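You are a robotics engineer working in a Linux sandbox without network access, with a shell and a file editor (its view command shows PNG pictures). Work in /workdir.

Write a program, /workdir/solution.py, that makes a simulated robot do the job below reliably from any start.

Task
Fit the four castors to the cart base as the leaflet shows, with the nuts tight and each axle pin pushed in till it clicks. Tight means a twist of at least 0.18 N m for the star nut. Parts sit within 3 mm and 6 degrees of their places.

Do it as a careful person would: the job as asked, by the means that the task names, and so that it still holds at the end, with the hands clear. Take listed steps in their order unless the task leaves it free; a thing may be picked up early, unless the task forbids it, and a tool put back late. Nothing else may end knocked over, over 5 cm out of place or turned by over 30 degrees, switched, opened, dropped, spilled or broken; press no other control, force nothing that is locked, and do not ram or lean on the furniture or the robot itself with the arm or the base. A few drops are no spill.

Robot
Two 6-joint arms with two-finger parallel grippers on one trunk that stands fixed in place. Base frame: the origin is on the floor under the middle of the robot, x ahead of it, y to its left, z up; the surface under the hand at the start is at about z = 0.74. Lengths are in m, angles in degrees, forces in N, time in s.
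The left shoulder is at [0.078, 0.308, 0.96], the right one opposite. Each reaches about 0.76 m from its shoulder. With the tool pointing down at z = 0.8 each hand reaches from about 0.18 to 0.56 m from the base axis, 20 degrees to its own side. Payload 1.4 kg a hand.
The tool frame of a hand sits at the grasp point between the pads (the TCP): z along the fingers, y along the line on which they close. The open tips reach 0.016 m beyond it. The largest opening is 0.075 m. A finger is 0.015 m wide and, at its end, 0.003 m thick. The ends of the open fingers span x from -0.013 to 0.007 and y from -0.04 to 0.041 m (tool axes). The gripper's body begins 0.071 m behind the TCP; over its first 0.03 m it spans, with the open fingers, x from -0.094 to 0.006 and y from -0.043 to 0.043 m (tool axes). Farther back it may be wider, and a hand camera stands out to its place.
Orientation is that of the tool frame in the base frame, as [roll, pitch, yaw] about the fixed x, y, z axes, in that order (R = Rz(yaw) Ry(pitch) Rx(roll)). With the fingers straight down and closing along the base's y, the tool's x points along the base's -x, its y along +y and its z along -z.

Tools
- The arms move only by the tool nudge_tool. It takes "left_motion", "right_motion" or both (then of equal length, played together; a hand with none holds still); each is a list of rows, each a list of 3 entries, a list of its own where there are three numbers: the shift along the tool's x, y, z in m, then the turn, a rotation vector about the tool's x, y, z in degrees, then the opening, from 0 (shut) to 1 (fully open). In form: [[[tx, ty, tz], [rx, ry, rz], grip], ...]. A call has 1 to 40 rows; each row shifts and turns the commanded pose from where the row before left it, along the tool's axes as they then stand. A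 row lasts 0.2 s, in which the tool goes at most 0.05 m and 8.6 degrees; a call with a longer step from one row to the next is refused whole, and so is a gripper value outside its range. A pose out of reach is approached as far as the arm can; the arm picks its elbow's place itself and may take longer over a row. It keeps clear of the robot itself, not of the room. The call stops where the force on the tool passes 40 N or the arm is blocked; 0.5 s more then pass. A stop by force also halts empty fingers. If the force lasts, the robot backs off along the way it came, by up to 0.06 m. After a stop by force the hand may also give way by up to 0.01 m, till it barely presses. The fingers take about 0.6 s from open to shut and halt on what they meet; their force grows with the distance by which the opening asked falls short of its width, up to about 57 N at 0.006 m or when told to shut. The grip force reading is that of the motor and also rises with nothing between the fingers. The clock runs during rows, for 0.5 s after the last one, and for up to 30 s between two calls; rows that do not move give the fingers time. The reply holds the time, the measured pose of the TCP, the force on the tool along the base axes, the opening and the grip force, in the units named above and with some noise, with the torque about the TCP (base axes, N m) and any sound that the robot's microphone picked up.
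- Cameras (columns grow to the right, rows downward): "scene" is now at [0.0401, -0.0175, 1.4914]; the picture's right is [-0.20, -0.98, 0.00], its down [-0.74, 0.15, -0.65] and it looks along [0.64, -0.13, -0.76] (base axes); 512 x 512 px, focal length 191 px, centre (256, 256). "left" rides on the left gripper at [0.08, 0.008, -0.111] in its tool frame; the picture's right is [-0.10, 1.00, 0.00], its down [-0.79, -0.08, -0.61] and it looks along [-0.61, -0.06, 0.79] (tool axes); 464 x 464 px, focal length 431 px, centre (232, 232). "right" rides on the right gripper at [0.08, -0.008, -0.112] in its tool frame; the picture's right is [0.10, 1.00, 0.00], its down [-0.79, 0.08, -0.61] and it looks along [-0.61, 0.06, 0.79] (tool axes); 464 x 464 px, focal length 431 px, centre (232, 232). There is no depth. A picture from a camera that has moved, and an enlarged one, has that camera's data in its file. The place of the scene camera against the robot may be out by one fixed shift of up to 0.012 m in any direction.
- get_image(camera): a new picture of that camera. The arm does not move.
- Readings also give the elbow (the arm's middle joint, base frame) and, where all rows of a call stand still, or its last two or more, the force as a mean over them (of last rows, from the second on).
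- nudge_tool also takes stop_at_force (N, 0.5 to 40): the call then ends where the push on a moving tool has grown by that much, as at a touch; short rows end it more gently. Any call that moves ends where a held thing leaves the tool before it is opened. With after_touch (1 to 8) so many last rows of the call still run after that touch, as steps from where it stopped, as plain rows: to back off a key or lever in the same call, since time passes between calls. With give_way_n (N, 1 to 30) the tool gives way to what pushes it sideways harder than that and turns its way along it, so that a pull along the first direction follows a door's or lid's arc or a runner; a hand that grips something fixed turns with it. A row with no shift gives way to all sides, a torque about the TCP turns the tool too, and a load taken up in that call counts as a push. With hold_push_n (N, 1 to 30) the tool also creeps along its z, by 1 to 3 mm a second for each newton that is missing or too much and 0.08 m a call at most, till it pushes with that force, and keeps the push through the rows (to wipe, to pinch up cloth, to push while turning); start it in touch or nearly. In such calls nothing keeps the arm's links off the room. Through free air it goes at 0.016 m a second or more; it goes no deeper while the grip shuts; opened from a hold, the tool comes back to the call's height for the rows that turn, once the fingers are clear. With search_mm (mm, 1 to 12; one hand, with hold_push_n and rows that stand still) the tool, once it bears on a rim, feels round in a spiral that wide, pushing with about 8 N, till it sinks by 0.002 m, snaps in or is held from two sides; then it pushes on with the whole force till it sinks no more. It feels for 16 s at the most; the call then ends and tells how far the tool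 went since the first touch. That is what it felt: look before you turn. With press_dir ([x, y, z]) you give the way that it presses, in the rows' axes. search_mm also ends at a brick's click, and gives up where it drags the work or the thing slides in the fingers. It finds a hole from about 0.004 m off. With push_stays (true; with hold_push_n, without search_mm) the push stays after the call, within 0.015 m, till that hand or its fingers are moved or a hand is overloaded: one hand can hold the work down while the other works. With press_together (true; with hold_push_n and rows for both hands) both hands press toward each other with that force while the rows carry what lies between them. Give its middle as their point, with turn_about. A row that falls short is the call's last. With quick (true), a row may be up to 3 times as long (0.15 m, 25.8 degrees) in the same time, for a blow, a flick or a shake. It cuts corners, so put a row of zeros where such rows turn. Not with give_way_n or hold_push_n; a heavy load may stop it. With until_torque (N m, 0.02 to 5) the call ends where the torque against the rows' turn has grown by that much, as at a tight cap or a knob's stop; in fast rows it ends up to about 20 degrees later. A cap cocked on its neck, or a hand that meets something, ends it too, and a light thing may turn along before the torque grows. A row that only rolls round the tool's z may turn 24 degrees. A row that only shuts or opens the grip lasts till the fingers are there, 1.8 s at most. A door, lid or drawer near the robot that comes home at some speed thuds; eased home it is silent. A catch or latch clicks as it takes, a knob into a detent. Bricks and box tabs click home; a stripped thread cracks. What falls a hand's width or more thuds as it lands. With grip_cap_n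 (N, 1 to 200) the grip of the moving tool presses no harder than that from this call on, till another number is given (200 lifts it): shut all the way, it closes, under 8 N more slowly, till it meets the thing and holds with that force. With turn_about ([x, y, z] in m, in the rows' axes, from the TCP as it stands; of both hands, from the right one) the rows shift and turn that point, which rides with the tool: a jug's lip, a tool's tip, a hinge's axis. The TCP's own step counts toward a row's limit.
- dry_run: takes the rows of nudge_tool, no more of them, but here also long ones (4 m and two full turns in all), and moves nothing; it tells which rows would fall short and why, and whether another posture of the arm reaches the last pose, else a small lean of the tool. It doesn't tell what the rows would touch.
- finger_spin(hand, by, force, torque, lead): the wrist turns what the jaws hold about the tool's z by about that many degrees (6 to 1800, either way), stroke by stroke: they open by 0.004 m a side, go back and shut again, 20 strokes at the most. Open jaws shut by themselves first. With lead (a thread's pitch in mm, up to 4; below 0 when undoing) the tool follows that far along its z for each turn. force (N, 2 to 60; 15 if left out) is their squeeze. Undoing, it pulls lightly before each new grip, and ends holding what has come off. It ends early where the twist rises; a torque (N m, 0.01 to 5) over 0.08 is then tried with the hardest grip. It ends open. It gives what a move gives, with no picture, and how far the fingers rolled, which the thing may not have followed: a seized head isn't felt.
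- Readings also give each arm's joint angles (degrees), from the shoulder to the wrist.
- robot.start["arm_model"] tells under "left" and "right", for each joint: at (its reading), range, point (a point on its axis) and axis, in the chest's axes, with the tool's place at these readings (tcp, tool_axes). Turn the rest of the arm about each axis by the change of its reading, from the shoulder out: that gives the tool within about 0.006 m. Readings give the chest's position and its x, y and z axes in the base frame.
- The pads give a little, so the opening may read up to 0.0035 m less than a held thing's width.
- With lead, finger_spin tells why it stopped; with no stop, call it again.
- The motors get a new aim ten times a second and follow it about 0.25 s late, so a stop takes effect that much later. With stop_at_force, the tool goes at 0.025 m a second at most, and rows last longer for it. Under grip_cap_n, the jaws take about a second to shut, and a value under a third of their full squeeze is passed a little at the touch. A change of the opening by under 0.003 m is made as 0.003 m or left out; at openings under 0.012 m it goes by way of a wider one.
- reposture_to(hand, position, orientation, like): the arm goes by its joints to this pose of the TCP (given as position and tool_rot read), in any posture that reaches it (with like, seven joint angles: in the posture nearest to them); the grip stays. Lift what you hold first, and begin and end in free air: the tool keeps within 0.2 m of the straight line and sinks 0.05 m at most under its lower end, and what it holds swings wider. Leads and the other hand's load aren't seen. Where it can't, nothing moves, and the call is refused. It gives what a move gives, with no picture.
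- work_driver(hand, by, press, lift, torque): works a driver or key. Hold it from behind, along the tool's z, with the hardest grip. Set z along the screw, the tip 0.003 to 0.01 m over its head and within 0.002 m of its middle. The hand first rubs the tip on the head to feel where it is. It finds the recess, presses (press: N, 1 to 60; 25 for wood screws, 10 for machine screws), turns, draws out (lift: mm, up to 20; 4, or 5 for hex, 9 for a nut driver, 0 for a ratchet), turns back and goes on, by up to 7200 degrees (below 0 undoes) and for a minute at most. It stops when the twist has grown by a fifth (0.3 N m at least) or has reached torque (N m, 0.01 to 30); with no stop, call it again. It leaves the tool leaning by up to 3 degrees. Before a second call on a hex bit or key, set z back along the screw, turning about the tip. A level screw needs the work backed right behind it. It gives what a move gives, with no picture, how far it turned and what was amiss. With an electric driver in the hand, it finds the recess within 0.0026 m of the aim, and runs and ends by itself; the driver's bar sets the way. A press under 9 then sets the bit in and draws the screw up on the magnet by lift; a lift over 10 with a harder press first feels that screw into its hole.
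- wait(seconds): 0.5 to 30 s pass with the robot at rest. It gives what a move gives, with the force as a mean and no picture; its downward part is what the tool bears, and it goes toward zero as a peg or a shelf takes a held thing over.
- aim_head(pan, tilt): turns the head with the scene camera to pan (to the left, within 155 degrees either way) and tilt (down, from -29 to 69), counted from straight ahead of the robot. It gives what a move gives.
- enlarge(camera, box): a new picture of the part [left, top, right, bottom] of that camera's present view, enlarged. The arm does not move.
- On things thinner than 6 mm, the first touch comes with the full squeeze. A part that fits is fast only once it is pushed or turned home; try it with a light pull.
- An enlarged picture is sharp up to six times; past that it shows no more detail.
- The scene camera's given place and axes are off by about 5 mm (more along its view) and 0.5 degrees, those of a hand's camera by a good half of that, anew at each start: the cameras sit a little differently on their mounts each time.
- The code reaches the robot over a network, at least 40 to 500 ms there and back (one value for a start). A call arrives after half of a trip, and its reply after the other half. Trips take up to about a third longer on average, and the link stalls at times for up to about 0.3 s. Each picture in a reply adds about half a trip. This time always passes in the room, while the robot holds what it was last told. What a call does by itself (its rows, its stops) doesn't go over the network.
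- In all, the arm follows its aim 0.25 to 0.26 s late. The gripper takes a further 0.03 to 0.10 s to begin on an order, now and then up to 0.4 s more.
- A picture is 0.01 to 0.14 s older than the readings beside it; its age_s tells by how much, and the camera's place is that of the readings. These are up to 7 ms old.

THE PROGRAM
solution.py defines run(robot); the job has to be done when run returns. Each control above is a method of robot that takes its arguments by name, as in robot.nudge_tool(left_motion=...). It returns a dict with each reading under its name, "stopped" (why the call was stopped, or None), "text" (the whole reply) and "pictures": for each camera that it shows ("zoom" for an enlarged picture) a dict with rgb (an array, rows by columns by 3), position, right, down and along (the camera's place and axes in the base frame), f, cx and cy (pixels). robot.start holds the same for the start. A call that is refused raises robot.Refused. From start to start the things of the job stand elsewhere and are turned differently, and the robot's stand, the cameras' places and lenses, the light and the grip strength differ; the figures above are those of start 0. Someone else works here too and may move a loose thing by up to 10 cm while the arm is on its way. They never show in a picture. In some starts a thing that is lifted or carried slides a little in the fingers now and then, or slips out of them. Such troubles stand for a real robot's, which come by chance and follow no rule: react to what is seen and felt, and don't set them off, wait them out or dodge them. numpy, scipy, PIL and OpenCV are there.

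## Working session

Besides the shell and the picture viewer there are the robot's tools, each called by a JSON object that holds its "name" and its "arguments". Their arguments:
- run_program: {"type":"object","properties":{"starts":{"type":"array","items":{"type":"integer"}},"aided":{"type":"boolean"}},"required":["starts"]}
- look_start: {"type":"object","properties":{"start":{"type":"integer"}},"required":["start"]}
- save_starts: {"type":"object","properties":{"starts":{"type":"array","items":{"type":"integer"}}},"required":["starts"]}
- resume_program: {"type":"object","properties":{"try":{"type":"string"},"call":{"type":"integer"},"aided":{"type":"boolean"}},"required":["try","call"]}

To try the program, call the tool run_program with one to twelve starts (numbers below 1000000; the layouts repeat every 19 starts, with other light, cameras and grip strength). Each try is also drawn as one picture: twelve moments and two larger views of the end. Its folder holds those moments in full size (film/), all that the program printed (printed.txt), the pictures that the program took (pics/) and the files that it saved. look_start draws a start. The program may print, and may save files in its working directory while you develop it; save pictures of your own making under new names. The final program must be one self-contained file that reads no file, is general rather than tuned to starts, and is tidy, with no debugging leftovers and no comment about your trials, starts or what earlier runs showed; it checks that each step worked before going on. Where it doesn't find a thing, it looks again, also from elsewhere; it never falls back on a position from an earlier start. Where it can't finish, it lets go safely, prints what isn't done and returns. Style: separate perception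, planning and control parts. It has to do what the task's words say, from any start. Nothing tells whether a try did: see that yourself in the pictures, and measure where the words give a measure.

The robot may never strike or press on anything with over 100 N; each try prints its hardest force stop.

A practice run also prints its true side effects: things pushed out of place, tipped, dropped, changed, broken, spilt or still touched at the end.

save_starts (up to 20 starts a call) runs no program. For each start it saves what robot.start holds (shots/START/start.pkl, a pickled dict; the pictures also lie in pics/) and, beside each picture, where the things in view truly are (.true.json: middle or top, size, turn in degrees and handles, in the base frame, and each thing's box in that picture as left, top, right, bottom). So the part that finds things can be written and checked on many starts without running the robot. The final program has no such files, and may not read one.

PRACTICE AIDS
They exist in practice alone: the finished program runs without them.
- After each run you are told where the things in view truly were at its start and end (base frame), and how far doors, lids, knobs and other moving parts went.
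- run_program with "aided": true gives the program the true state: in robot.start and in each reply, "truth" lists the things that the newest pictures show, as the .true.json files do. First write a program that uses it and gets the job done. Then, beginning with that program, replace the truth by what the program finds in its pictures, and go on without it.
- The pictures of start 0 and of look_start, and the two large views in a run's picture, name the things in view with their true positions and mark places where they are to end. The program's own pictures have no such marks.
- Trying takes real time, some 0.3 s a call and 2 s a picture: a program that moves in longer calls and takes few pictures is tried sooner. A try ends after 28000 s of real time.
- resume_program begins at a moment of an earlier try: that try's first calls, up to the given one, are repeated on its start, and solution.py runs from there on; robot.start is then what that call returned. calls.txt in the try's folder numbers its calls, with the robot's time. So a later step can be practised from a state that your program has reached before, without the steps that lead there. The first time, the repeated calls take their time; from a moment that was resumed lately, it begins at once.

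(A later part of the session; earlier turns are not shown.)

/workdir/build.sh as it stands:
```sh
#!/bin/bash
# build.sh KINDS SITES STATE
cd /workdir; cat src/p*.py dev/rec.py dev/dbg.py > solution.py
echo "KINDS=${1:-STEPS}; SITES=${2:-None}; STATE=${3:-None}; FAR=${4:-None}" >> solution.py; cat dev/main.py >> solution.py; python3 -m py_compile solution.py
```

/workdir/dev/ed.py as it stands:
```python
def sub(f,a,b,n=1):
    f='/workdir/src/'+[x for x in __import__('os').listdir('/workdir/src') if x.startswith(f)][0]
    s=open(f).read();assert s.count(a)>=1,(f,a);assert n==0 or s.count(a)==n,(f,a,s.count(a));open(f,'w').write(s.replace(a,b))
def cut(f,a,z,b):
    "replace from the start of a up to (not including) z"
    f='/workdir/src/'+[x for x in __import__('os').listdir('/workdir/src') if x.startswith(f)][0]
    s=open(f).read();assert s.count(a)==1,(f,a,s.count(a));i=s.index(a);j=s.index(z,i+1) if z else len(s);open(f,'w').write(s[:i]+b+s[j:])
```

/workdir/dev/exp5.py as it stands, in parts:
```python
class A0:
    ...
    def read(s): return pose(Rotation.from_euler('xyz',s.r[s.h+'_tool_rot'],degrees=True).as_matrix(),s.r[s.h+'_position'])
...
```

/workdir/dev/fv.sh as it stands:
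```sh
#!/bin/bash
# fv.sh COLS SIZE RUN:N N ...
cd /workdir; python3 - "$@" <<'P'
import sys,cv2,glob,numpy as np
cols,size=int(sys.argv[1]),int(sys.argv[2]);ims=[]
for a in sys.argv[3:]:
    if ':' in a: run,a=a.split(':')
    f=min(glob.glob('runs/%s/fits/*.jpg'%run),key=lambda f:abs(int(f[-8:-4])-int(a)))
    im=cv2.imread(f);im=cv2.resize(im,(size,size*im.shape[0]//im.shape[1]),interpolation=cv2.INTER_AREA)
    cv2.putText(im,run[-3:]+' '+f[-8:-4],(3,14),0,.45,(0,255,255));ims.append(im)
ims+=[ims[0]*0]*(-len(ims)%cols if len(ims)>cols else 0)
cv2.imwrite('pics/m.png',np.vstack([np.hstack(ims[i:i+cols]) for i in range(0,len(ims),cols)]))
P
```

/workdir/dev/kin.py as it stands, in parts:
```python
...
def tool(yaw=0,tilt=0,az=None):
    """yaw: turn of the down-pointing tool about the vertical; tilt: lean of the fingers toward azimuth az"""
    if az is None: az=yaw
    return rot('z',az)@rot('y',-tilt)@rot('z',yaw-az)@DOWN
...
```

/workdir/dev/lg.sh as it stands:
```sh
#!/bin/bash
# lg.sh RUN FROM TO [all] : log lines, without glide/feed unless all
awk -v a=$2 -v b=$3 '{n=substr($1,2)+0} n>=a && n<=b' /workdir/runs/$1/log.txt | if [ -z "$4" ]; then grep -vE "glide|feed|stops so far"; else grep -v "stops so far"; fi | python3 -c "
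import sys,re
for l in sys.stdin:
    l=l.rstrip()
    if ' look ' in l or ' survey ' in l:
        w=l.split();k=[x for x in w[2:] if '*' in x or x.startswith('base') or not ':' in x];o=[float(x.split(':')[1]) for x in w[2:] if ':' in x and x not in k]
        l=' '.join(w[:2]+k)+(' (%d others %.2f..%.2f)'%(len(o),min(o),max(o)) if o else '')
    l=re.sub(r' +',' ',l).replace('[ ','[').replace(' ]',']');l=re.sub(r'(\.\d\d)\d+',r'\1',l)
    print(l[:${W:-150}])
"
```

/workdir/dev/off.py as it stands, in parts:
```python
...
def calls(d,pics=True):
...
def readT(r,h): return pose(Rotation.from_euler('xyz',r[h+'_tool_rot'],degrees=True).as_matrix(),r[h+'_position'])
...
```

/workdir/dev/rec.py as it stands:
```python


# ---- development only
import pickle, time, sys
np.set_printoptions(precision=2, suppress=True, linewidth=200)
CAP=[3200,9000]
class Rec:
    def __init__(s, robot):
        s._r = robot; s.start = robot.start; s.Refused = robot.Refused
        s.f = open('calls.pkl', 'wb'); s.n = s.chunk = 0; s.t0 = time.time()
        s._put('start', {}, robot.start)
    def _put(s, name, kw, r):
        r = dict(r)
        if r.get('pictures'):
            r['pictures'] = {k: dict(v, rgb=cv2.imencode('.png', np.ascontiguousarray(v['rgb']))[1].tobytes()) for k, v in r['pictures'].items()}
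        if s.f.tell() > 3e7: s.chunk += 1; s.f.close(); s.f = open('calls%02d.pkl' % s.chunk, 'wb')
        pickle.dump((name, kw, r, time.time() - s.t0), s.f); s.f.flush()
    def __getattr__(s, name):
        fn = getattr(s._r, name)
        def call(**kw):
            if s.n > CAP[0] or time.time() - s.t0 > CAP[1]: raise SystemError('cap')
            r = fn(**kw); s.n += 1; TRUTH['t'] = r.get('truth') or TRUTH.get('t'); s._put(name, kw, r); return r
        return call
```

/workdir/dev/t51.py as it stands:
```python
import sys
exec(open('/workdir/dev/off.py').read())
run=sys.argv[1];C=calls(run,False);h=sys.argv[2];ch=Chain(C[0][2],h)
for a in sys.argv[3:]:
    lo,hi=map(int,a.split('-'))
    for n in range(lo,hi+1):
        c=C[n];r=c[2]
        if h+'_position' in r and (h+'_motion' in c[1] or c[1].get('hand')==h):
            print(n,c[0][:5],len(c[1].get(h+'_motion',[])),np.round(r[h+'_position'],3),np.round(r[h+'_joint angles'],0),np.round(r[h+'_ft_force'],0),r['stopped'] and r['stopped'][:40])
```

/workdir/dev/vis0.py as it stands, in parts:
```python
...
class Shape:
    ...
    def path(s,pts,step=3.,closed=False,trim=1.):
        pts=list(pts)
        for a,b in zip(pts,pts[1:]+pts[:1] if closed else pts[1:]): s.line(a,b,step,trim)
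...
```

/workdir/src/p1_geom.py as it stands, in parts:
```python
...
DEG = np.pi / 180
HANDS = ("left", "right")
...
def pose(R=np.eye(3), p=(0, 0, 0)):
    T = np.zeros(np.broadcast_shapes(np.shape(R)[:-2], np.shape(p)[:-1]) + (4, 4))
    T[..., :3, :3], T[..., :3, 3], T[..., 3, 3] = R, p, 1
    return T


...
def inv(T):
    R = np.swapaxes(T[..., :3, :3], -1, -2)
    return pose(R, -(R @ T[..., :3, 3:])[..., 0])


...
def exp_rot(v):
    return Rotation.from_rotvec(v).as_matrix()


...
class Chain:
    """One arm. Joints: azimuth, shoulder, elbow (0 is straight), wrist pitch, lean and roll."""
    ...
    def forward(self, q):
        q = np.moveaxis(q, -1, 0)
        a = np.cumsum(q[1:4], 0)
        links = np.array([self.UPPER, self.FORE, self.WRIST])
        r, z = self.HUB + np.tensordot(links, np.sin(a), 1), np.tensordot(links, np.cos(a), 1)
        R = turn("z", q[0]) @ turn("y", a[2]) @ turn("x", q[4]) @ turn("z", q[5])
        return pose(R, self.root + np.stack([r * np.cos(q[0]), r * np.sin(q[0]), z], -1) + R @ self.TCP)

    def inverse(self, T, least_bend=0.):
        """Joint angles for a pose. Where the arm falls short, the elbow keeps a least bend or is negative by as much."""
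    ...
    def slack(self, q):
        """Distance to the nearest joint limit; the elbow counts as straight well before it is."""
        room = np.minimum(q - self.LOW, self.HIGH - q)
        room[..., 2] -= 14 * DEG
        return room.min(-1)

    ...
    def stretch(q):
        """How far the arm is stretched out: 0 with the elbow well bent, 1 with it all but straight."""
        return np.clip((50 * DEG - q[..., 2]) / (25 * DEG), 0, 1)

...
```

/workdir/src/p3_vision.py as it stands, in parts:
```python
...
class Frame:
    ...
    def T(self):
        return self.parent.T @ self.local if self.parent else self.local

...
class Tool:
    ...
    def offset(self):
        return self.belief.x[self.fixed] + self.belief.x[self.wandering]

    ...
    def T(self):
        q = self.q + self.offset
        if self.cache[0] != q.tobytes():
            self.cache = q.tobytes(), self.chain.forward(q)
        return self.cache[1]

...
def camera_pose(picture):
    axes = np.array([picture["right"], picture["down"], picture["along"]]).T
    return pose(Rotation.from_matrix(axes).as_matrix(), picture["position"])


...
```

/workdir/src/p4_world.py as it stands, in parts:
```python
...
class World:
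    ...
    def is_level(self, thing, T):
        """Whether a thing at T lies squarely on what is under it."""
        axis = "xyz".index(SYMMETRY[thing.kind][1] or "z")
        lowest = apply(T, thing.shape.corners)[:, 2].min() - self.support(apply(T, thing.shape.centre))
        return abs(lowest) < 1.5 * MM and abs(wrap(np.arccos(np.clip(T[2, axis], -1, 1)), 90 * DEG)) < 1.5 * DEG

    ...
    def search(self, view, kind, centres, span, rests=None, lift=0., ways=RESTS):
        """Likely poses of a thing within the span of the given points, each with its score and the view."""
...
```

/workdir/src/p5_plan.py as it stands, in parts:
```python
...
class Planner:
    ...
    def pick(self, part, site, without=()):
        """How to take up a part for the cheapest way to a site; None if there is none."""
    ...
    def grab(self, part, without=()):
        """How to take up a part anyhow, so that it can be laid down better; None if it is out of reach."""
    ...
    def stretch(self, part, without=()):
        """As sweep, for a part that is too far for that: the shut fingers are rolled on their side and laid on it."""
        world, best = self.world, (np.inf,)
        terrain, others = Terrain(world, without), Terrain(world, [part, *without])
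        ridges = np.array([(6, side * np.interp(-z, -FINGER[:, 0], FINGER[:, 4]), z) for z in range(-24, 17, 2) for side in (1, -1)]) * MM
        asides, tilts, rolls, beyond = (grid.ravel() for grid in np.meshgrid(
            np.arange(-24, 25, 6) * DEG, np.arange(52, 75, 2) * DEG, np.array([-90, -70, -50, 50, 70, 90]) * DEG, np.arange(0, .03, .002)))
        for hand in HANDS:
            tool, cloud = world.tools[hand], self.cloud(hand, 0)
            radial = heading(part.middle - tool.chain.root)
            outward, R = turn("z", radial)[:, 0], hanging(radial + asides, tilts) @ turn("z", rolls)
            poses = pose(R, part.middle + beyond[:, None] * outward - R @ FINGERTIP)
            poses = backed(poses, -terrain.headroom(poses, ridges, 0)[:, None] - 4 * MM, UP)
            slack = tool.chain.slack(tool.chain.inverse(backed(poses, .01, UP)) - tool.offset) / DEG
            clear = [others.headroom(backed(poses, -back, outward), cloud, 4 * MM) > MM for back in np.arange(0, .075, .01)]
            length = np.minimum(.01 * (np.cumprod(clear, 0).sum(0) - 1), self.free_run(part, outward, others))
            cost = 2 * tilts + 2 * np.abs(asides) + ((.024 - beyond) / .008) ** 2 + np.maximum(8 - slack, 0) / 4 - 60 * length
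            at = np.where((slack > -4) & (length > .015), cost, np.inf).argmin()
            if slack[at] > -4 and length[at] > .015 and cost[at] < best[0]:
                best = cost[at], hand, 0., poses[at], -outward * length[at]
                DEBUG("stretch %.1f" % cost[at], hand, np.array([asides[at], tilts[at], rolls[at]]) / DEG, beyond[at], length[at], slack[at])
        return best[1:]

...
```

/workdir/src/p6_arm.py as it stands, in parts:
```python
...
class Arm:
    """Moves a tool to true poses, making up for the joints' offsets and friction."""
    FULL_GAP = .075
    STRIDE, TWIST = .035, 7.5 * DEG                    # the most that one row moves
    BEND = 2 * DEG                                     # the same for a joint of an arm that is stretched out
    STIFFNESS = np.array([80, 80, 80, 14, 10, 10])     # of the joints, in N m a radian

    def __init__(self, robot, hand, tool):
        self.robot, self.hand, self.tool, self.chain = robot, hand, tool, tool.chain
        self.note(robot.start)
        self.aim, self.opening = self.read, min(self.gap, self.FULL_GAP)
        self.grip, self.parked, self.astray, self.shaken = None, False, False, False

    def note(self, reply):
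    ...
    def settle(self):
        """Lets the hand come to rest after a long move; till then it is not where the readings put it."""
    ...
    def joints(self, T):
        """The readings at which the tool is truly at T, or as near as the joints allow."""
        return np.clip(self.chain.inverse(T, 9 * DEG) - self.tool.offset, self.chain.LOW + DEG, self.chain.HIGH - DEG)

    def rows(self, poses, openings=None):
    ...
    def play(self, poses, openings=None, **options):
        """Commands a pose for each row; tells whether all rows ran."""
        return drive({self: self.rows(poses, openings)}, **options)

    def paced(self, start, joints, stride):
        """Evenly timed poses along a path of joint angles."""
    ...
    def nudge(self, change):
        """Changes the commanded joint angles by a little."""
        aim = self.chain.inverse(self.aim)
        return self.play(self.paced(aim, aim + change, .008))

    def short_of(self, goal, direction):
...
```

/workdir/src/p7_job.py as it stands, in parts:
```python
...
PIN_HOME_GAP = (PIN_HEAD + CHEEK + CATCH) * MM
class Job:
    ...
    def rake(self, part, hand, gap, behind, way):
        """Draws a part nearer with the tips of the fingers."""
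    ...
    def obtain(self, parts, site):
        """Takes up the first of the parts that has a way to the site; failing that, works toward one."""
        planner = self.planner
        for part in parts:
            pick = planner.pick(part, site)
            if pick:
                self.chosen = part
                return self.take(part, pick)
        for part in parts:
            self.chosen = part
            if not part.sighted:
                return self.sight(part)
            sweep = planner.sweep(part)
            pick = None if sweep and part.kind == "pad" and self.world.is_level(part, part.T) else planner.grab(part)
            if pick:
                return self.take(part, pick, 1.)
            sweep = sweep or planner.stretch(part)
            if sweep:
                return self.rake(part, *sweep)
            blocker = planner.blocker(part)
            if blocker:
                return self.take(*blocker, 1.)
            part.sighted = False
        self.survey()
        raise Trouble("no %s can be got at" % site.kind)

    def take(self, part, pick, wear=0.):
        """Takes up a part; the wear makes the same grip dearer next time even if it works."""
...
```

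```bash
cd /workdir; ls runs/032_start135/film runs/031_start135/film; python3 - <<'E'
exec(open('/workdir/dev/off.py').read())
np.set_printoptions(precision=3,suppress=True,linewidth=200)
C=calls('032_start135',False)
ch=Chain(calls('028_start135',False)[0][2],'right')
aim=None
for n in list(range(971,1012)):
    c=C[n-970];r=c[2];s=''
    if 'right_position' in r:
        if aim is None: aim=readT(r,'right')
        else:
            for t,w,g in c[1].get('right_motion',[]): aim=aim@pose(exp_rot(np.array(w)*DEG),t)
        s+='t%.1f '%r['time']+str(np.round(r['right_position'],3))+str((ch.inverse(readT(r,'right'))/DEG).round(1)[1:4])+' aim'+str(aim[:3,3])+str((ch.inverse(aim)/DEG).round(1)[1:4])+str(r['right_ft_force'])+str(len(c[1].get('right_motion',[])))+str(r['stopped'] or '')[:16]
        if r['stopped'] or c[0][:3]=='rep': aim=readT(r,'right')
    print(n,c[0][:5],s)
E
R=032_start135; dev/fv.sh 4 330 $R:979 $R:986 $R:998 $R:1004 $R:1011 $R:1015 $R:1021 $R:1027
```

```text
runs/031_start135/film:
00_0s.png
01_63s.png
02_110s.png
03_172s.png
04_268s.png
05_411s.png
06_563s.png
07_735s.png
08_920s.png
09_1138s.png
10_1404s.png
11_1697s.png

runs/032_start135/film:
00_1380s.png
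01_1460s.png
02_1460s.png
03_1559s.png
04_1559s.png
05_1668s.png
06_1668s.png
07_1777s.png
08_1777s.png
09_1881s.png
10_1881s.png
11_1881s.png
971 nudge t1381.2 [0.334 0.002 0.856][39.8 64.5 78.2] aim[0.335 0.002 0.856][39.8 64.5 78.2][-1.0, -1.6, 0.6]1
972 nudge t1385.3 [ 0.591 -0.263  0.887][52.2 36.9 68.3] aim[ 0.592 -0.266  0.881][52.5 37.7 67.3][-3.9, 0.0, -1.0]18
973 wait t1386.4 [ 0.591 -0.263  0.887][52.1 37.1 68.1] aim[ 0.592 -0.266  0.881][52.5 37.7 67.3][-2.2, -0.4, 0.3]0
974 get_i 
975 nudge t1393.4 [ 0.741 -0.24   0.796][80.2 13.9 37.3] aim[ 0.739 -0.241  0.796][78.8 16.7 35.9][2.2, 0.2, 0.4]16stopped in row 1
976 repos t1394.2 [ 0.744 -0.24   0.8  ][80.8 12.  37.8] aim[ 0.741 -0.24   0.796][80.2 13.9 37.3][2.1, 0.2, -0.4]0
977 wait t1395.3 [ 0.744 -0.24   0.8  ][80.5 12.8 37.3] aim[ 0.744 -0.24   0.8  ][80.8 12.  37.8][1.3, 0.3, -0.1]0
978 wait t1396.3 [ 0.744 -0.24   0.799][80.4 13.  37.2] aim[ 0.744 -0.24   0.8  ][80.8 12.  37.8][2.1, 0.1, 0.5]0
979 get_i 
980 nudge t1398.2 [ 0.744 -0.245  0.785][77.7 23.  28.1] aim[ 0.742 -0.246  0.774][79.9 19.9 30.4][-5.3, -0.6, 1.0]4
981 nudge t1399.6 [ 0.732 -0.247  0.753][81.2 20.5 31.4] aim[ 0.737 -0.248  0.757][82.1 18.3 31.7][-3.7, -0.3, 1.5]3
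982 nudge t1400.4 [ 0.736 -0.247  0.758][81.  20.5 30.5] aim[ 0.74  -0.248  0.758][82.2 18.5 30.6][-0.7, -0.2, -0.2]1
983 nudge t1401.1 [ 0.737 -0.247  0.758][80.6 21.8 28.8] aim[ 0.741 -0.249  0.755][82.7 18.5 29.8][-1.3, 0.5, -0.5]1
984 wait t1402.2 [ 0.737 -0.247  0.757][80.8 21.4 29. ] aim[ 0.741 -0.249  0.755][82.7 18.5 29.8][-1.4, 0.3, 0.1]0
985 wait t1403.2 [ 0.737 -0.247  0.757][80.8 21.4 29. ] aim[ 0.741 -0.249  0.755][82.7 18.5 29.8][-2.5, 0.3, 0.7]0
986 get_i 
987 nudge t1405.1 [ 0.745 -0.25   0.748][83.9 18.4 27.2] aim[ 0.75  -0.252  0.753][84.5 16.5 27.6][-3.6, -0.5, 0.1]2
988 nudge t1405.8 [ 0.745 -0.251  0.747][83.5 19.7 26. ] aim[ 0.751 -0.253  0.752][84.6 16.8 26.8][-4.3, -0.6, 1.7]1
989 nudge t1406.6 [ 0.749 -0.252  0.752][83.7 18.7 25.9] aim[ 0.752 -0.254  0.749][85.2 16.4 26.4][3.1, -0.6, -0.2]1
990 nudge t1408.3 [ 0.747 -0.252  0.748][82.9 21.3 24.1] aim[ 0.752 -0.254  0.749][85.2 16.4 26.4][-3.8, 0.3, 0.4]5
991 nudge t1409.9 [ 0.75  -0.253  0.75 ][84.6 17.2 26.6] aim[ 0.752 -0.254  0.749][85.2 16.4 26.4][0.7, -0.2, -0.4]4
992 nudge t1411.3 [ 0.746 -0.249  0.78 ][80.1 18.9 30.3] aim[ 0.752 -0.247  0.8  ][79.4 17.  31.3][1.3, -0.5, -1.1]4
993 nudge t1415.0 [ 0.599 -0.268  0.871][52.6 40.2 63.1] aim[ 0.603 -0.271  0.883][51.2 40.5 62.3][0.1, 0.9, -0.2]15
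994 wait t1416.0 [ 0.599 -0.268  0.871][52.6 40.1 63.1] aim[ 0.603 -0.271  0.883][51.2 40.5 62.3][0.7, 0.0, -0.7]0
995 get_i 
996 nudge t1424.4 [ 0.772 -0.262  0.79 ][80.1 26.2 20.7] aim[ 0.774 -0.263  0.787][81.5 24.2 20.9][0.5, -0.6, 0.4]17
997 wait t1425.5 [ 0.772 -0.262  0.79 ][80.2 26.  20.9] aim[ 0.774 -0.263  0.787][81.5 24.2 20.9][-0.8, -0.7, 1.2]0
998 get_i 
999 nudge t1427.2 [ 0.78  -0.26   0.774][85.7 19.5 20.4] aim[ 0.781 -0.259  0.769][87.  18.2 19.8][1.6, -0.1, 0.5]4
1000 nudge t1428.1 [ 0.779 -0.26   0.762][87.1 19.3 19. ] aim[ 0.779 -0.259  0.757][88.4 18.1 18.7][-1.2, -0.1, 1.2]2
1001 nudge t1428.9 [ 0.778 -0.259  0.757][87.8 19.3 18.5] aim[ 0.779 -0.258  0.751][89.3 17.6 18.6][0.5, -0.1, 0.8]1
1002 nudge t1429.7 [ 0.776 -0.259  0.748][88.5 19.7 17.7] aim[ 0.778 -0.258  0.747][90.2 16.7 18.6][-2.7, -0.1, 2.1]1
1003 wait t1430.7 [ 0.776 -0.259  0.748][88.5 19.6 17.8] aim[ 0.778 -0.258  0.747][90.2 16.7 18.6][-1.7, 0.7, 0.3]0
1004 get_i 
1005 nudge t1432.7 [ 0.764 -0.257  0.705][95.7 11.2 23.8] aim[ 0.779 -0.257  0.734][97.   4.6 25.5][2.7, 0.4, -2.1]5
1006 nudge t1434.4 [ 0.776 -0.258  0.723][98.7  2.9 26.1] aim[ 0.788 -0.255  0.753][98.  -0.2 26.1][1.4, -1.0, -1.7]3stopped in row 3
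1007 nudge t1437.0 [ 0.788 -0.258  0.78 ][86.1 20.9 14. ] aim[ 0.774 -0.257  0.733][91.3 17.  18. ][-4.8, 0.3, 2.1]8stopped in row 8
1008 nudge t1439.7 [ 0.791 -0.257  0.822][85.2 11.1 27.2] aim[ 0.795 -0.258  0.847][81.2 15.7 24.1][2.7, -1.0, -0.2]10
1009 wait t1440.7 [ 0.792 -0.257  0.823][85.5 10.2 27.8] aim[ 0.795 -0.258  0.847][81.2 15.7 24.1][1.5, -0.9, -0.6]0
1010 wait t1441.8 [ 0.792 -0.257  0.823][85.6 10.2 27.8] aim[ 0.795 -0.258  0.847][81.2 15.7 24.1][1.6, -0.1, -0.5]0
1011 get_i 
```

View /workdir/pics/m.png

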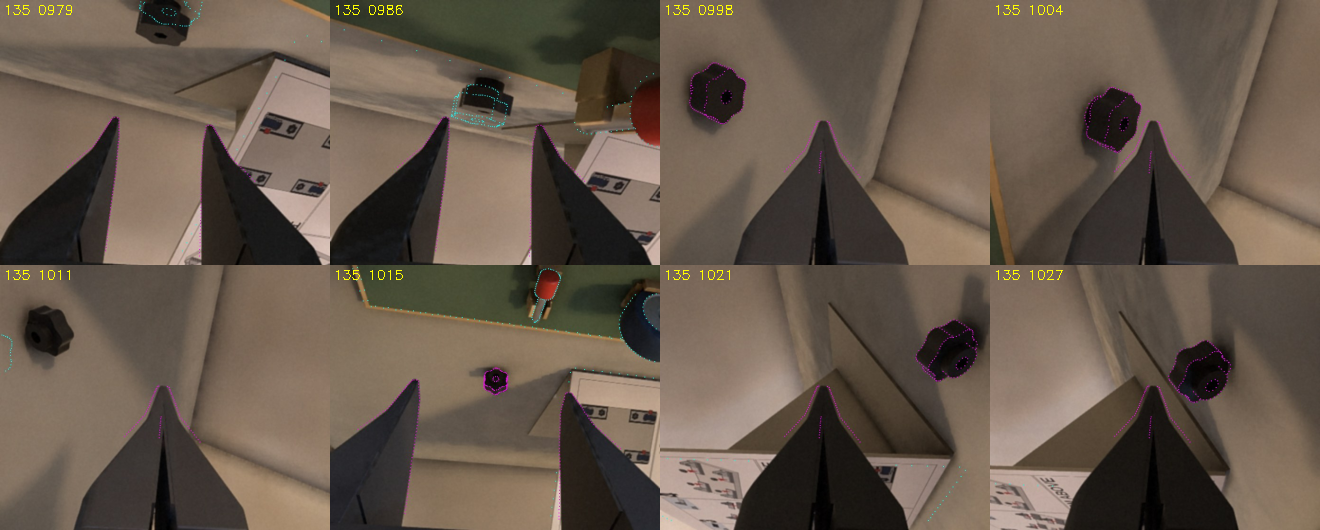

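```bash
cd /workdir; python3 - <<'E'
exec(open('/workdir/dev/ed.py').read())
sub('p6','''        return np.clip(self.chain.inverse(T, 9 * DEG) - self.tool.offset, self.chain.LOW + DEG, self.chain.HIGH - DEG)
''','''        offset = self.tool.offset
        return np.clip(self.chain.inverse(T, self.CROOK + offset[2]) - offset, self.chain.LOW + DEG, self.chain.HIGH - DEG)
''')
sub('p6','''    STIFFNESS =''','''    CROOK = 16 * DEG                                   # with a straighter elbow the arm is unsteady
    STIFFNESS =''')
sub('p6','''        return self.play(self.paced(aim, aim + change, .008))
''','''        goal = self.chain.inverse(self.chain.forward(aim + change), self.CROOK - 2 * DEG)
        ran = self.play(self.paced(aim, goal, .008))
        if ran and self.chain.stretch(goal) > .9:
            self.shaken = True
            self.settle()
        return ran
''')
sub('p7','''            pick = None if sweep and part.kind == "pad" and self.world.is_level(part, part.T) else planner.grab(part)
            if pick:
                return self.take(part, pick, 1.)
            sweep = sweep or planner.stretch(part)
            if sweep:
                return self.rake(part, *sweep)
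''','''            pick = None if sweep and part.kind == "pad" and self.world.is_level(part, part.T) else planner.grab(part)
            if not pick or pick.grip.tilt > 51 and planner.failures[part, "rake"] < 4:
                sweep = sweep or planner.stretch(part)
                if sweep:
                    planner.failures[part, "rake"] += 1
                    return self.rake(part, *sweep)
            if pick:
                return self.take(part, pick, 1.)
''')
sub('p5','''np.maximum(8 - slack, 0) / 4 - 60 * length
            at = np.where((slack > -4) & (length > .015), cost, np.inf).argmin()
            if slack[at] > -4 and length[at] > .015 and cost[at] < best[0]:
''','''np.maximum(14 - slack, 0) / 6 - 60 * length
            cost[(slack < 2) | (length < .015)] = np.inf
            at = cost.argmin()
            if cost[at] < best[0]:
''')
E
./build.sh "('nut',)" None "'/workdir/runs/028_start135/state_0970.pkl'"
```

```text
(no output)
```

{"name": "resume_program", "arguments": {"try": "028_start135", "call": 970}}

```text
start 135: the program ran to its end; ended at 1767 s after 234 calls; force stops 0; side effects: none; picture: runs/033_start135/film.png
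truly, at the start (base frame, m): cart base middle [0.554, 0.081, 0.773], turned 85.0 degrees; bumper pad middle [0.392, 0.448, 0.753], turned -90.0 degrees; castor fork middle [0.392, 0.31, 0.771], turned -90.0 degrees; castor wheel middle [0.392, -0.151, 0.776], turned -90.0 degrees; bumper pad middle [0.474, 0.448, 0.753], turned -90.0 degrees; castor fork middle [0.474, 0.31, 0.771], turned -90.0 degrees; castor wheel middle [0.474, -0.151, 0.776], turned -90.0 degrees; bumper pad middle [0.556, 0.448, 0.753], turned -90.0 degrees; castor fork middle [0.556, 0.31, 0.771], turned -90.0 degrees; castor wheel middle [0.556, -0.151, 0.776], turned -90.0 degrees; bumper pad middle [0.656, 0.413, 0.753], turned 172.0 degrees; castor fork middle [0.638, 0.31, 0.771], turned -90.0 degrees; castor wheel middle [0.638, -0.151, 0.776], turned -90.0 degrees; star nut middle [0.434, -0.364, 0.757], turned 140.0 degrees; axle pin middle [0.397, -0.235, 0.763], turned -90.0 degrees; star nut middle [0.52, -0.401, 0.748], turned 77.0 degrees
truly, at the end (base frame, m): cart base middle [0.404, 0.086, 0.773], turned 90.0 degrees; bumper pad middle [0.482, -0.011, 0.779], turned 90.0 degrees; castor fork middle [0.482, -0.016, 0.805], turned 91.0 degrees; castor wheel middle [0.392, -0.151, 0.776], turned -90.0 degrees; bumper pad middle [0.483, 0.183, 0.779], turned -91.0 degrees; castor fork middle [0.483, 0.187, 0.805], turned -89.0 degrees; castor wheel middle [0.474, -0.151, 0.776], turned -90.0 degrees; bumper pad middle [0.325, -0.011, 0.779], turned -90.0 degrees; castor fork middle [0.326, -0.016, 0.805], turned 89.0 degrees; castor wheel middle [0.556, -0.151, 0.776], turned -90.0 degrees; bumper pad middle [0.328, 0.184, 0.779], turned 90.0 degrees; castor fork middle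 [0.327, 0.189, 0.805], turned -91.0 degrees; castor wheel middle [0.638, -0.151, 0.776], turned -90.0 degrees; star nut middle [0.483, 0.152, 0.795], turned 172.0 degrees; axle pin middle [0.397, -0.236, 0.763], turned -88.0 degrees; star nut middle [0.326, 0.02, 0.795], turned -63.0 degrees
^^^^
  File "solution.py", line 2580, in _advance
    if site.kind not in KINDS: raise SystemError('kinds done')
                               ^^^^^^^^^^^^^^^^^^^^^^^^^^^^^^^
SystemError: kinds done

pad:++++ fork:++++ nut:++++ wheel:---- pin:---- effort 44 1204 calls 833 s
```

```bash
cd /workdir; W=130 dev/lg.sh 033_start135 970 1090 | grep -v "settle" | head -50
```

```text
[970] ===== nut (-1, 1) [0.34 0.16]
[974] look nut*:0.70 (3 others 0.57..0.69)
[974] grab nut [0.77 -0.23 0.75] 10.1 ('right', 54, 0.02)
[974] stretch 0.4 right [0. 58. 90.] 0.02 0.03 13.60
[977] look nut*:0.63
[977] hover change [3.02 1.04 -0.21 -0. 0.05 0.]
[984] look nut*:0.61
[997] look nut*:0.68
[997] grab nut [0.75 -0.23 0.75] 6.7 ('right', 54, 0.02)
[997] stretch 0.7 right [0. 54. 90.] 0.02 0.02 15.87
[1000] look nut*:0.62
[1000] hover change [2.92 0.31 0. -0.03 0.03 0.]
[1006] look nut*:0.62
[1015] look nut*:0.63
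[1015] pick nut [0.74 -0.23 0.75] (-1, 1) start 3.0 total 10.0 right grip 7 50 0
[1019] adopt nut 1 0 [0.69 0.69 0.69 0.12 0.1 0.06 0.06]
[1019] look nut*:0.69
[1019] hover change [21.87 0.29 0.38 0.03 -0.11 0.]
[1019] grab nut [0.77 -0.23 0.75] 9.8 ('right', 54, 0.02)
[1019] stretch 0.5 right [0. 58. 90.] 0.02 0.03 15.09
[1024] look nut*:0.62
[1024] hover change [-4.32 -1.84 0.1 -0.02 0.06 -0.]
[1030] look nut*:0.60
[1040] look nut*:0.68
[1040] pick nut [0.73 -0.23 0.75] (-1, 1) start 1.3 total 8.3 right grip 7 50 0
[1043] look nut*:0.72
[1043] hover change [0.48 -0.61 0. -0.01 -0.02 0.]
[1049] look (2 others 0.55..0.61)
[1053] gripped nut gap 26.7 short -2.0
[1056] look nut*:0.47 (1 others 0.54..0.54)
[1056] held nut 0.47 gap 26.7 vs grip [-1.56 0.02 0.06 -0.1 1.26 0.12]
[1056] drop nut 6.0 7 [0.42 -0.]
[1060] look nut*:0.60 base:0.84 (8 others 0.34..0.85)
[1073] look base:0.83 nut*:0.64 (8 others 0.36..0.77)
[1073] pick nut [0.42 -0. 0.78] (-1, 1) start 0.0 total 0.0 left grip 2 0 0
[1078] look base:0.63 nut*:0.68 (6 others 0.08..0.68)
[1078] hover change [2.12 -0.42 -0.07 -0. 0.01 0.]
[1084] look base:0.71 nut*:0.65 (5 others 0.09..0.69)
[1088] gripped nut gap 26.7 short 0.7
```

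```bash
cd /workdir; W=170 dev/lg.sh 028_start138 1895 1990 | grep -v -E "glide|push|feed" | head -50; echo; W=200 dev/lg.sh 028_start145 480 500 | head -20; grep -c TROUBLE runs/028_start*/log.txt | sed 's/runs.028_start//;s/.log.txt//' | tr '\n' ' '; cat runs/028_start1{34,36,37,38,39,40,41,42,43,44,45}/log.txt | grep TROUBLE | sed 's/^\[[0-9]*\] //' | sort | uniq -c | sort -rn
```

```text
[1895] look pin*:0.59 (1 others 0.84..0.84)
[1899] gripped pin gap 15.8 short -3.4
[1901] TROUBLE the fingers did not get hold of the pin
[1901] pick pin [0.66 -0.33 0.76] (-1, 1) start 0.5 total 2.7 right grip 6 40 0
[1904] adopt pin 1 0 [0.61 0.6 0.61 0.31 0.19 0.16 0.17]
[1904] look pin*:0.61 (1 others 0.81..0.81)
[1904] hover change [-0.11 2.97 -0.12 0.02 0.4 -4.56]
[1909] look (2 others 0.50..0.84)
[1913] gripped pin gap 12.4 short 0.7
[1915] look pin*:0.62 (1 others 0.81..0.81)
[1915] held pin 0.62 gap 12.4 vs grip [-0.48 -0.06 -0.15 0.32 0.11 0.38]
[1915] drop pin 1.7 0 [0.32 0.1]
[1917] HEARD None ["right hand out of reach, approached as far as the arm can: row 28 (row 28: the arm would meet the robot's body; short by 0.01 m and 0.0 degrees)"]
[1918] resumed [-0.06 0.04 -0. -0.2 0.04 0.03]
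[1919] look base*:0.41 (10 others 0.05..0.67)
[1919] TROUBLE the base is no longer where it was
[1925] adopt base 1 0 [0.73 0.38 0.23]
[1925] survey base:0.80 lost [] (20 others 0.47..0.87)
[1926] look pin*:0.66 (1 others 0.49..0.49)
[1926] held pin 0.66 gap 12.4 vs grip [-0.47 -0.03 -0.15 0.38 -0.03 0.45]
[1926] drop pin 3.7 0 [0.32 0.1]
[1927] HEARD None ["right hand out of reach, approached as far as the arm can: row 26 (row 26: the arm would meet the robot's body; short by 0.01 m and 0.0 degrees)"]
[1928] resumed [0.06 0.04 -0.08 0.12 0. 0.01]
[1929] look base*:0.28 (13 others 0.11..0.73)
[1929] TROUBLE the base is no longer where it was
[1935] adopt base 1 1 [0.73 0.39 0.25]
[1935] TROUBLE the cart base is not in sight
[1940] adopt base 1 0 [0.73 0.41 0.23]
[1940] survey base:0.80 lost [] (20 others 0.47..0.87)
[1941] look pin*:0.66 (1 others 0.50..0.50)
[1941] held pin 0.66 gap 12.4 vs grip [-0.47 -0.03 -0.13 0.37 -0.17 0.44]
[1941] drop pin 5.7 0 [0.32 0.1]
[1942] HEARD None ["right hand out of reach, approached as far as the arm can: row 26 (row 26: the arm would meet the robot's body; short by 0.01 m and 0.0 degrees)"]
[1943] resumed [0.07 0.05 0.09 -0.15 -0.02 -0.02]
[1944] slid pin 0.34 -> 0.45 [5.21 -0.18 3.39 1.01 29.25 0.55]
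[1944] look base*:0.40 (13 others 0.06..0.72)
[1944] drop pin inf 0 [0.32 0.1]
[1944] unload 0.8 [0.42 0.02 0.78] 11.32 [-0.81 0.29 -0.51]
[1947] slid pin 0.47 -> 0.66 [-2.4 0.16 -0.13 -0.81 -10.2 -0.51]
[1947] look pin*:0.71 base:0.83 (8 others 0.27..0.76)
[1948] look pin*:0.66 base:0.81 (8 others 0.20..0.76)
[1948] held pin 0.66 gap 12.1 vs grip [2.01 0.01 3.37 0.71 18.3 0.85]
[1948] drop pin 7.2 3 [0.42 -0.03]
[1950] look pin*:0.66 (9 others 0.29..0.78)
[1962] look base:0.85 (11 others 0.31..0.82)
[1962] pick pin [0.42 -0.02 0.78] (-1, 1) start 0.2 total 1.1 right grip 4 20 0
[1965] look base:0.81 pin*:0.61 (11 others 0.35..0.80)
[1965] hover change [-0.42 -1.19 -0.06 0.02 -0.03 0.18]
[1970] look base:0.85 pin*:0.56 (7 others 0.32..0.80)
[1974] gripped pin gap 12.4 short 0.2

[481] look base:0.63 (3 others 0.65..0.84)
[481] placed fork 0.64 [0.59 0.69 0.5] 0.2
[487] survey base:0.68 lost [] (21 others 0.60..0.89)
[487] ===== nut (1, -1) [0.5 -0.08]
[487] pick nut [0.33 -0.45 0.75] (1, -1) start 1.9 total 2.2 right grip 1 -15 0
[488] HEARD None ["right hand out of reach, approached as far as the arm can: row 6 (row 6: the arm would meet the robot's body; short by 0.01 m and 2.0 degrees)"]
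[489] resumed [-0.05 0. 0.03 -0.05 0.03 0.05]
[490] look nut*:0.73 (6 others 0.45..0.72)
[490] hover change [-0.6 -1.39 -0.62 -0. -0.03 0.]
[491] HEARD None ["right hand out of reach, approached as far as the arm can: row 1 (row 1: the arm would meet the robot's body; short by 0.01 m and 1.0 degrees)"]
[491] TROUBLE the hand was stopped as it came near
[491] pick nut [0.33 -0.46 0.75] (1, -1) start 1.5 total 1.9 right grip 1 -15 0
[492] resumed [-0.03 0.02 0.01 -0.02 -0.02 -0.03]
[493] HEARD None ["right hand out of reach, approached as far as the arm can: row 1 (row 1: the arm would meet the robot's body; short by 0.01 m and 1.0 degrees)"]
[494] resumed [-0.02 -0.03 0.04 -0.02 0.04 0.06]
[495] look nut*:0.74 (6 others 0.39..0.72)
[495] hover change [-0.25 -0.08 0.06 0.06 -0.03 0.09]
[496] HEARD None ["right hand out of reach, approached as far as the arm can: row 1 (row 1: the arm would meet the robot's body; short by 0.01 m and 1.0 degrees)"]
[496] TROUBLE the hand was stopped as it came near
[496] pick nut [0.33 -0.46 0.75] (1, -1) start 1.5 total 1.9 right grip 1 -15 0
134:0 135:14 136:4 137:2 138:11 139:3 140:2 141:3 142:3 143:7 144:3 145:2       8 TROUBLE the fingers did not get hold of the pin
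      5 TROUBLE the nut is no longer where it was
      4 TROUBLE the fingers did not get hold of the fork
      3 TROUBLE the pad had to be checked
      3 TROUBLE the fingers did not get hold of the wheel
      2 TROUBLE things look different from near by
      2 TROUBLE the pad slipped out
      2 TROUBLE the hand was stopped on its way
      2 TROUBLE the hand was stopped as it rose
      2 TROUBLE the hand was stopped as it came near
      2 TROUBLE the fork slipped out
      2 TROUBLE the base is no longer where it was
      1 TROUBLE the fork is no longer where it was
      1 TROUBLE the fingers did not get hold of the nut
      1 TROUBLE the cart base is not in sight
```

```bash
cd /workdir; W=170 dev/lg.sh 028_start145 496 515 | head -14; python3 dev/t51.py 028_start145 right 488-500;  python3 dev/t51.py 028_start138 right 1916-1918 1927-1928; R=028_start138; dev/fv.sh 3 400 $R:1919 $R:1929 $R:1944
```

```text
[496] HEARD None ["right hand out of reach, approached as far as the arm can: row 1 (row 1: the arm would meet the robot's body; short by 0.01 m and 1.0 degrees)"]
[496] TROUBLE the hand was stopped as it came near
[496] pick nut [0.33 -0.46 0.75] (1, -1) start 1.5 total 1.9 right grip 1 -15 0
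[497] resumed [0. 0. 0. 0. -0. 0.]
[499] look nut*:0.66 (5 others 0.58..0.68)
[499] hover change [-0.41 -0.28 0.08 -0.54 0.05 -0.68]
[504] look nut*:0.57 (3 others 0.48..0.71)
[508] gripped nut gap 27.4 short -0.2
[510] look nut*:0.73 (5 others 0.59..0.66)
[510] held nut 0.73 gap 27.4 vs grip [-0.54 0.04 0.25 -0.17 -0.4 -0.05]
[510] drop nut 0.1 0 [0.5 -0.08]
[512] look base*:0.68 (5 others 0.46..0.86)
488 nudge 8 [ 0.31 -0.45  0.82] [-36.  -1.   0. 150.  -2.  76. -15.] [0. 1. 1.] None
489 repos 0 [ 0.31 -0.45  0.82] [-36.  -1.   0. 150.  -2.  76. -15.] [ 1. -0.  1.] None
491 nudge 3 [ 0.31 -0.45  0.82] [-36.  -0.   0. 150.  -2.  76. -15.] [-0.  0.  1.] None
492 repos 0 [ 0.31 -0.45  0.82] [-36.  -0.   0. 150.  -2.  76. -15.] [ 0. -1.  0.] None
493 nudge 3 [ 0.31 -0.45  0.82] [-36.   0.   0. 150.  -4.  76. -16.] [ 0.  0. -0.] None
494 repos 0 [ 0.31 -0.45  0.82] [-36.   0.   0. 150.  -4.  76. -16.] [0. 1. 0.] None
496 nudge 3 [ 0.31 -0.45  0.82] [-36.   0.   0. 150.  -4.  76. -16.] [0. 0. 0.] None
497 repos 0 [ 0.31 -0.45  0.82] [-36.   0.   0. 150.  -4.  76. -16.] [-0.  0. -0.] None
498 nudge 3 [ 0.32 -0.46  0.81] [-37.   4.   0. 149.  -6.  75. -17.] [-0.  1.  1.] None
500 nudge 3 [ 0.32 -0.46  0.79] [-37.  10.   0. 151. -17.  76. -17.] [ 0. -0.  1.] None
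1916 nudge 1 [ 0.62 -0.33  0.8 ] [-3. 52.  0. 76. 17. 92. -1.] [ 0.  0. -0.] None
1917 nudge 28 [0.26 0.09 0.85] [ 67.  18.   0. 132. -13. 114.  72.] [ 0. -1.  1.] None
1918 repos 0 [0.26 0.09 0.85] [ 67.  18.   0. 132. -12. 114.  72.] [0. 0. 0.] None
1927 nudge 26 [0.25 0.08 0.84] [ 67.  17.   0. 132. -11. 114.  72.] [-1. -0.  0.] None
1928 repos 0 [0.25 0.08 0.84] [ 67.  17.   0. 132. -11. 114.  72.] [ 0. -0.  0.] None
```

View /workdir/pics/m.png

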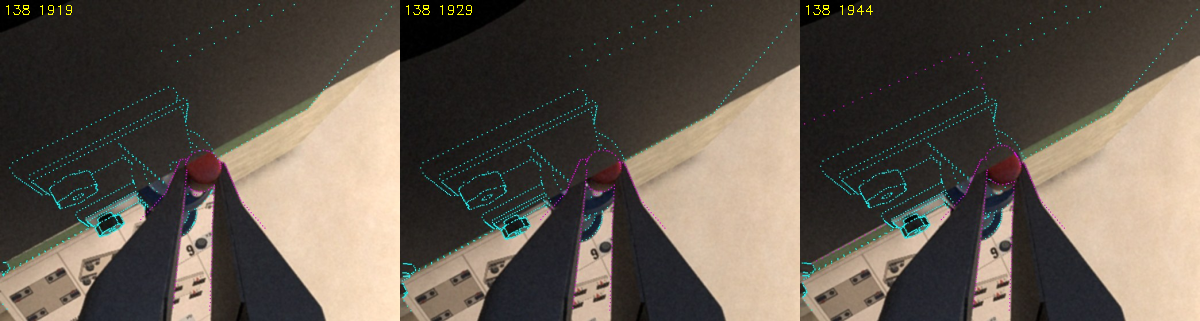

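```bash
cd /workdir; python3 - <<'E'
exec(open('/workdir/dev/off.py').read())
import re
np.set_printoptions(precision=3,suppress=True,linewidth=200)
cams=[]
for d in sorted(glob.glob('runs/02[78]_start*')):
    C=calls(os.path.abspath(d),False)
    if not C or 'arm_model' not in C[0][2]: continue
    ch={h:Chain(C[0][2],h) for h in HANDS}
    mount={h:inv(readT(C[0][2],h))@camera_pose(C[0][2]['pictures'][h]) for h in HANDS}
    last=-9
    for n,c in enumerate(C):
        r=c[2];m=re.search(r"(left|right) hand out of reach.*robot's body; short by (\S+) m and (\S+)",r.get('text',''))
        if m:
            h=m.group(1);T=readT(r,h)
            if n-last>12: print(d[5:],n,h,T[:3,3],'cam',(T@mount[h])[:3,3],(ch[h].inverse(T)/DEG).round(0),m.group(2),m.group(3))
            last=n
        for h,p in (r.get('pictures') or {}).items():
            if h in HANDS and n: cams.append((np.array(p['position']),d[5:],n,h,ch[h].inverse(camera_pose(p)@inv(mount[h]))/DEG))
    del C
cams.sort(key=lambda c:np.hypot(c[0][0],max(0,abs(c[0][1])-.05)))
seen={}
for c in cams[:150]:
    if seen.setdefault(c[1],0)<2: seen[c[1]]+=1;print(c[0],c[1:4],c[4].round(0))
print(len(cams))
E
```

```text
027_start125 1546 right [0.264 0.119 0.842] cam [0.131 0.11  0.873] [72. 33. 85. 39. 36. 71.] 0.01 0.0
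027_start127 2220 right [0.302 0.097 0.818] cam [0.18  0.057 0.867] [62. 33. 89. 30. 20. 48.] 0.003 0.0
027_start130 1178 right [0.33  0.089 0.836] cam [0.283 0.096 0.965] [  75.   50.   82.   37.   55. -100.] 0.004 0.0
027_start130 1243 right [0.331 0.086 0.833] cam [0.284 0.093 0.962] [ 75.  50.  82.  37.  55. -99.] 0.005 0.0
027_start130 1295 right [0.331 0.087 0.834] cam [0.285 0.095 0.963] [ 75.  50.  81.  38.  55. -99.] 0.006 0.0
027_start130 1330 right [0.331 0.089 0.831] cam [0.285 0.096 0.961] [ 75.  50.  81.  37.  55. -99.] 0.003 0.0
027_start131 1571 right [0.259 0.124 0.844] cam [0.127 0.104 0.875] [72. 32. 86. 37. 34. 65.] 0.006 0.0
028_start137 1412 right [0.279 0.104 0.821] cam [0.155 0.078 0.871] [63. 28. 99. 21. 18. 65.] 0.005 0.0
028_start138 1917 right [0.256 0.088 0.846] cam [0.124 0.065 0.876] [ 67.  18. 118.   1.  24.  72.] 0.01 0.0
028_start138 1942 right [0.254 0.084 0.845] cam [0.122 0.061 0.876] [ 67.  17. 118.   2.  24.  72.] 0.012 0.0
028_start145 488 right [ 0.309 -0.448  0.824] cam [ 0.182 -0.421  0.867] [-36.  -1. 136.  12. -14. -15.] 0.01 2.0
[0.103 0.043 0.903] ('027_start127', 2520, 'right') [71. 26. 91. 44. 22. 56.]
[0.121 0.061 0.875] ('028_start138', 1929, 'right') [ 67.  17. 118.   2.  24.  72.]
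[0.123 0.048 0.886] ('027_start127', 2526, 'right') [69. 30. 90. 42. 22. 54.]
[0.123 0.061 0.876] ('028_start138', 1944, 'right') [ 67.  17. 118.   2.  24.  72.]
[0.114 0.098 0.886] ('027_start128', 1769, 'right') [73. 25. 96. 31. 32. 72.]
[0.124 0.023 0.905] ('028_start139', 1681, 'right') [ 64.  11. 115.  19.  19.  64.]
[0.13  0.008 0.906] ('028_start136', 1573, 'right') [ 62.  14. 110.  33.  18.  64.]
[ 0.131 -0.001  0.908] ('028_start134', 1469, 'right') [ 60.  10. 115.  27.  17.  64.]
[0.131 0.071 0.895] ('028_start144', 1715, 'right') [ 65.  21. 105.  20.  19.  70.]
[0.132 0.068 0.896] ('028_start142', 1726, 'right') [ 65.  19. 110.   9.  15.  67.]
[0.127 0.102 0.883] ('027_start131', 1570, 'right') [72. 32. 85. 39. 34. 65.]
[0.128 0.104 0.875] ('027_start131', 1573, 'right') [72. 32. 86. 37. 34. 65.]
[0.128 0.107 0.873] ('027_start125', 1593, 'right') [72. 33. 85. 41. 35. 70.]
[0.129 0.107 0.873] ('027_start125', 1587, 'right') [72. 33. 85. 41. 35. 70.]
[0.138 0.081 0.895] ('028_start145', 1448, 'right') [65. 26. 96. 27. 17. 65.]
[0.143 0.026 0.885] ('028_start139', 1687, 'right') [ 61.  16. 114.  15.  17.  63.]
[0.133 0.106 0.909] ('027_start123', 1874, 'right') [69. 31. 82. 43. 24. 66.]
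[0.133 0.107 0.909] ('027_start122', 1654, 'right') [69. 32. 81. 44. 23. 66.]
[0.131 0.113 0.897] ('028_start140', 1588, 'right') [ 67.  25. 104.   4.  15.  70.]
[0.118 0.136 0.913] ('027_start132', 1701, 'right') [72. 34. 77. 45. 25. 71.]
[0.133 0.115 0.901] ('028_start140', 1611, 'right') [ 66.  26. 102.   8.  13.  71.]
[0.135 0.112 0.908] ('027_start129', 1545, 'right') [69. 32. 81. 44. 25. 71.]
[0.143 0.09  0.884] ('027_start128', 1775, 'right') [66. 29. 94. 30. 22. 68.]
[0.129 0.127 0.908] ('027_start130', 2098, 'right') [70. 35. 75. 47. 25. 69.]
[0.15  0.005 0.889] ('028_start136', 1579, 'right') [ 58.  18. 110.  28.  16.  62.]
[0.126 0.132 0.906] ('027_start130', 2121, 'right') [71. 38. 72. 50. 24. 70.]
[ 0.15  -0.003  0.89 ] ('028_start134', 1475, 'right') [ 56.  14. 115.  22.  15.  62.]
[0.147 0.079 0.89 ] ('028_start137', 1409, 'right') [64. 26. 98. 24. 19. 65.]
[0.151 0.07  0.879] ('028_start142', 1732, 'right') [ 62.  23. 110.   5.  13.  65.]
[0.153 0.071 0.873] ('028_start144', 1721, 'right') [ 62.  26. 104.  16.  17.  68.]
[0.154 0.077 0.871] ('028_start137', 1413, 'right') [63. 29. 99. 21. 18. 64.]
[0.154 0.079 0.879] ('028_start145', 1454, 'right') [63. 28. 97. 23. 16. 64.]
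[0.154 0.097 0.934] ('028_start141', 1824, 'right') [63. 31. 80. 44. 10. 64.]
[0.138 0.135 0.892] ('027_start132', 1707, 'right') [69. 37. 77. 41. 25. 69.]
[0.155 0.104 0.887] ('027_start123', 1880, 'right') [66. 34. 82. 39. 23. 64.]
[0.156 0.111 0.89 ] ('027_start122', 1660, 'right') [66. 36. 79. 41. 22. 64.]
[0.157 0.108 0.888] ('027_start129', 1551, 'right') [66. 35. 82. 40. 23. 67.]
[0.164 0.1   0.916] ('028_start141', 1847, 'right') [62. 36. 78. 44.  9. 63.]
[0.136 0.164 0.916] ('028_start143', 1653, 'right') [67. 37. 82. 20.  5. 72.]
[0.111 0.198 0.909] ('027_start124', 1773, 'right') [74. 47. 55. 52. 23. 72.]
[0.157 0.164 0.9  ] ('028_start143', 1659, 'right') [64. 40. 81. 17.  3. 71.]
[0.138 0.203 0.891] ('027_start124', 1779, 'right') [72. 51. 54. 49. 23. 71.]
6226
```

```bash
cd /workdir; grep -n -E "squeezed|snap|click|===== pin" runs/028_start144/log.txt | cut -c1-220; python3 - <<'E'
exec(open('/workdir/dev/off.py').read())
print(PIN_HOME_GAP)
E
grep -h "squeezed" runs/02[678]_start*/log.txt | awk '{print $4,$5}' | sort | uniq -c | sort -k3,3 -k2,2n | awk '{printf "%s:%s:%s ",$2,$3,$1}'
```

```text
1265:[1473] ===== pin (1, -1) [ 0.52 -0.16]
1335:[1555] HEARD None ['heard: snap']
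1336:[1555] squeezed gap 45.2 True
1337:[1557] ===== pin (1, 1) [0.49 0.1 ]
1382:[1610] HEARD None ['heard: snap']
1383:[1610] squeezed gap 45.2 True
1384:[1612] ===== pin (-1, -1) [ 0.36 -0.15]
1455:[1696] HEARD None ['heard: snap']
1456:[1696] squeezed gap 45.2 True
1457:[1698] ===== pin (-1, 1) [0.33 0.1 ]
1493:[1737] HEARD None ['heard: snap']
1508:[1756] squeezed gap 45.2 False
0.044700000000000004
45.2:False:1 44.7:True:1 44.8:True:1 44.9:True:2 45.0:True:2 45.1:True:21 45.2:True:34 45.3:True:13 45.4:True:9 
```

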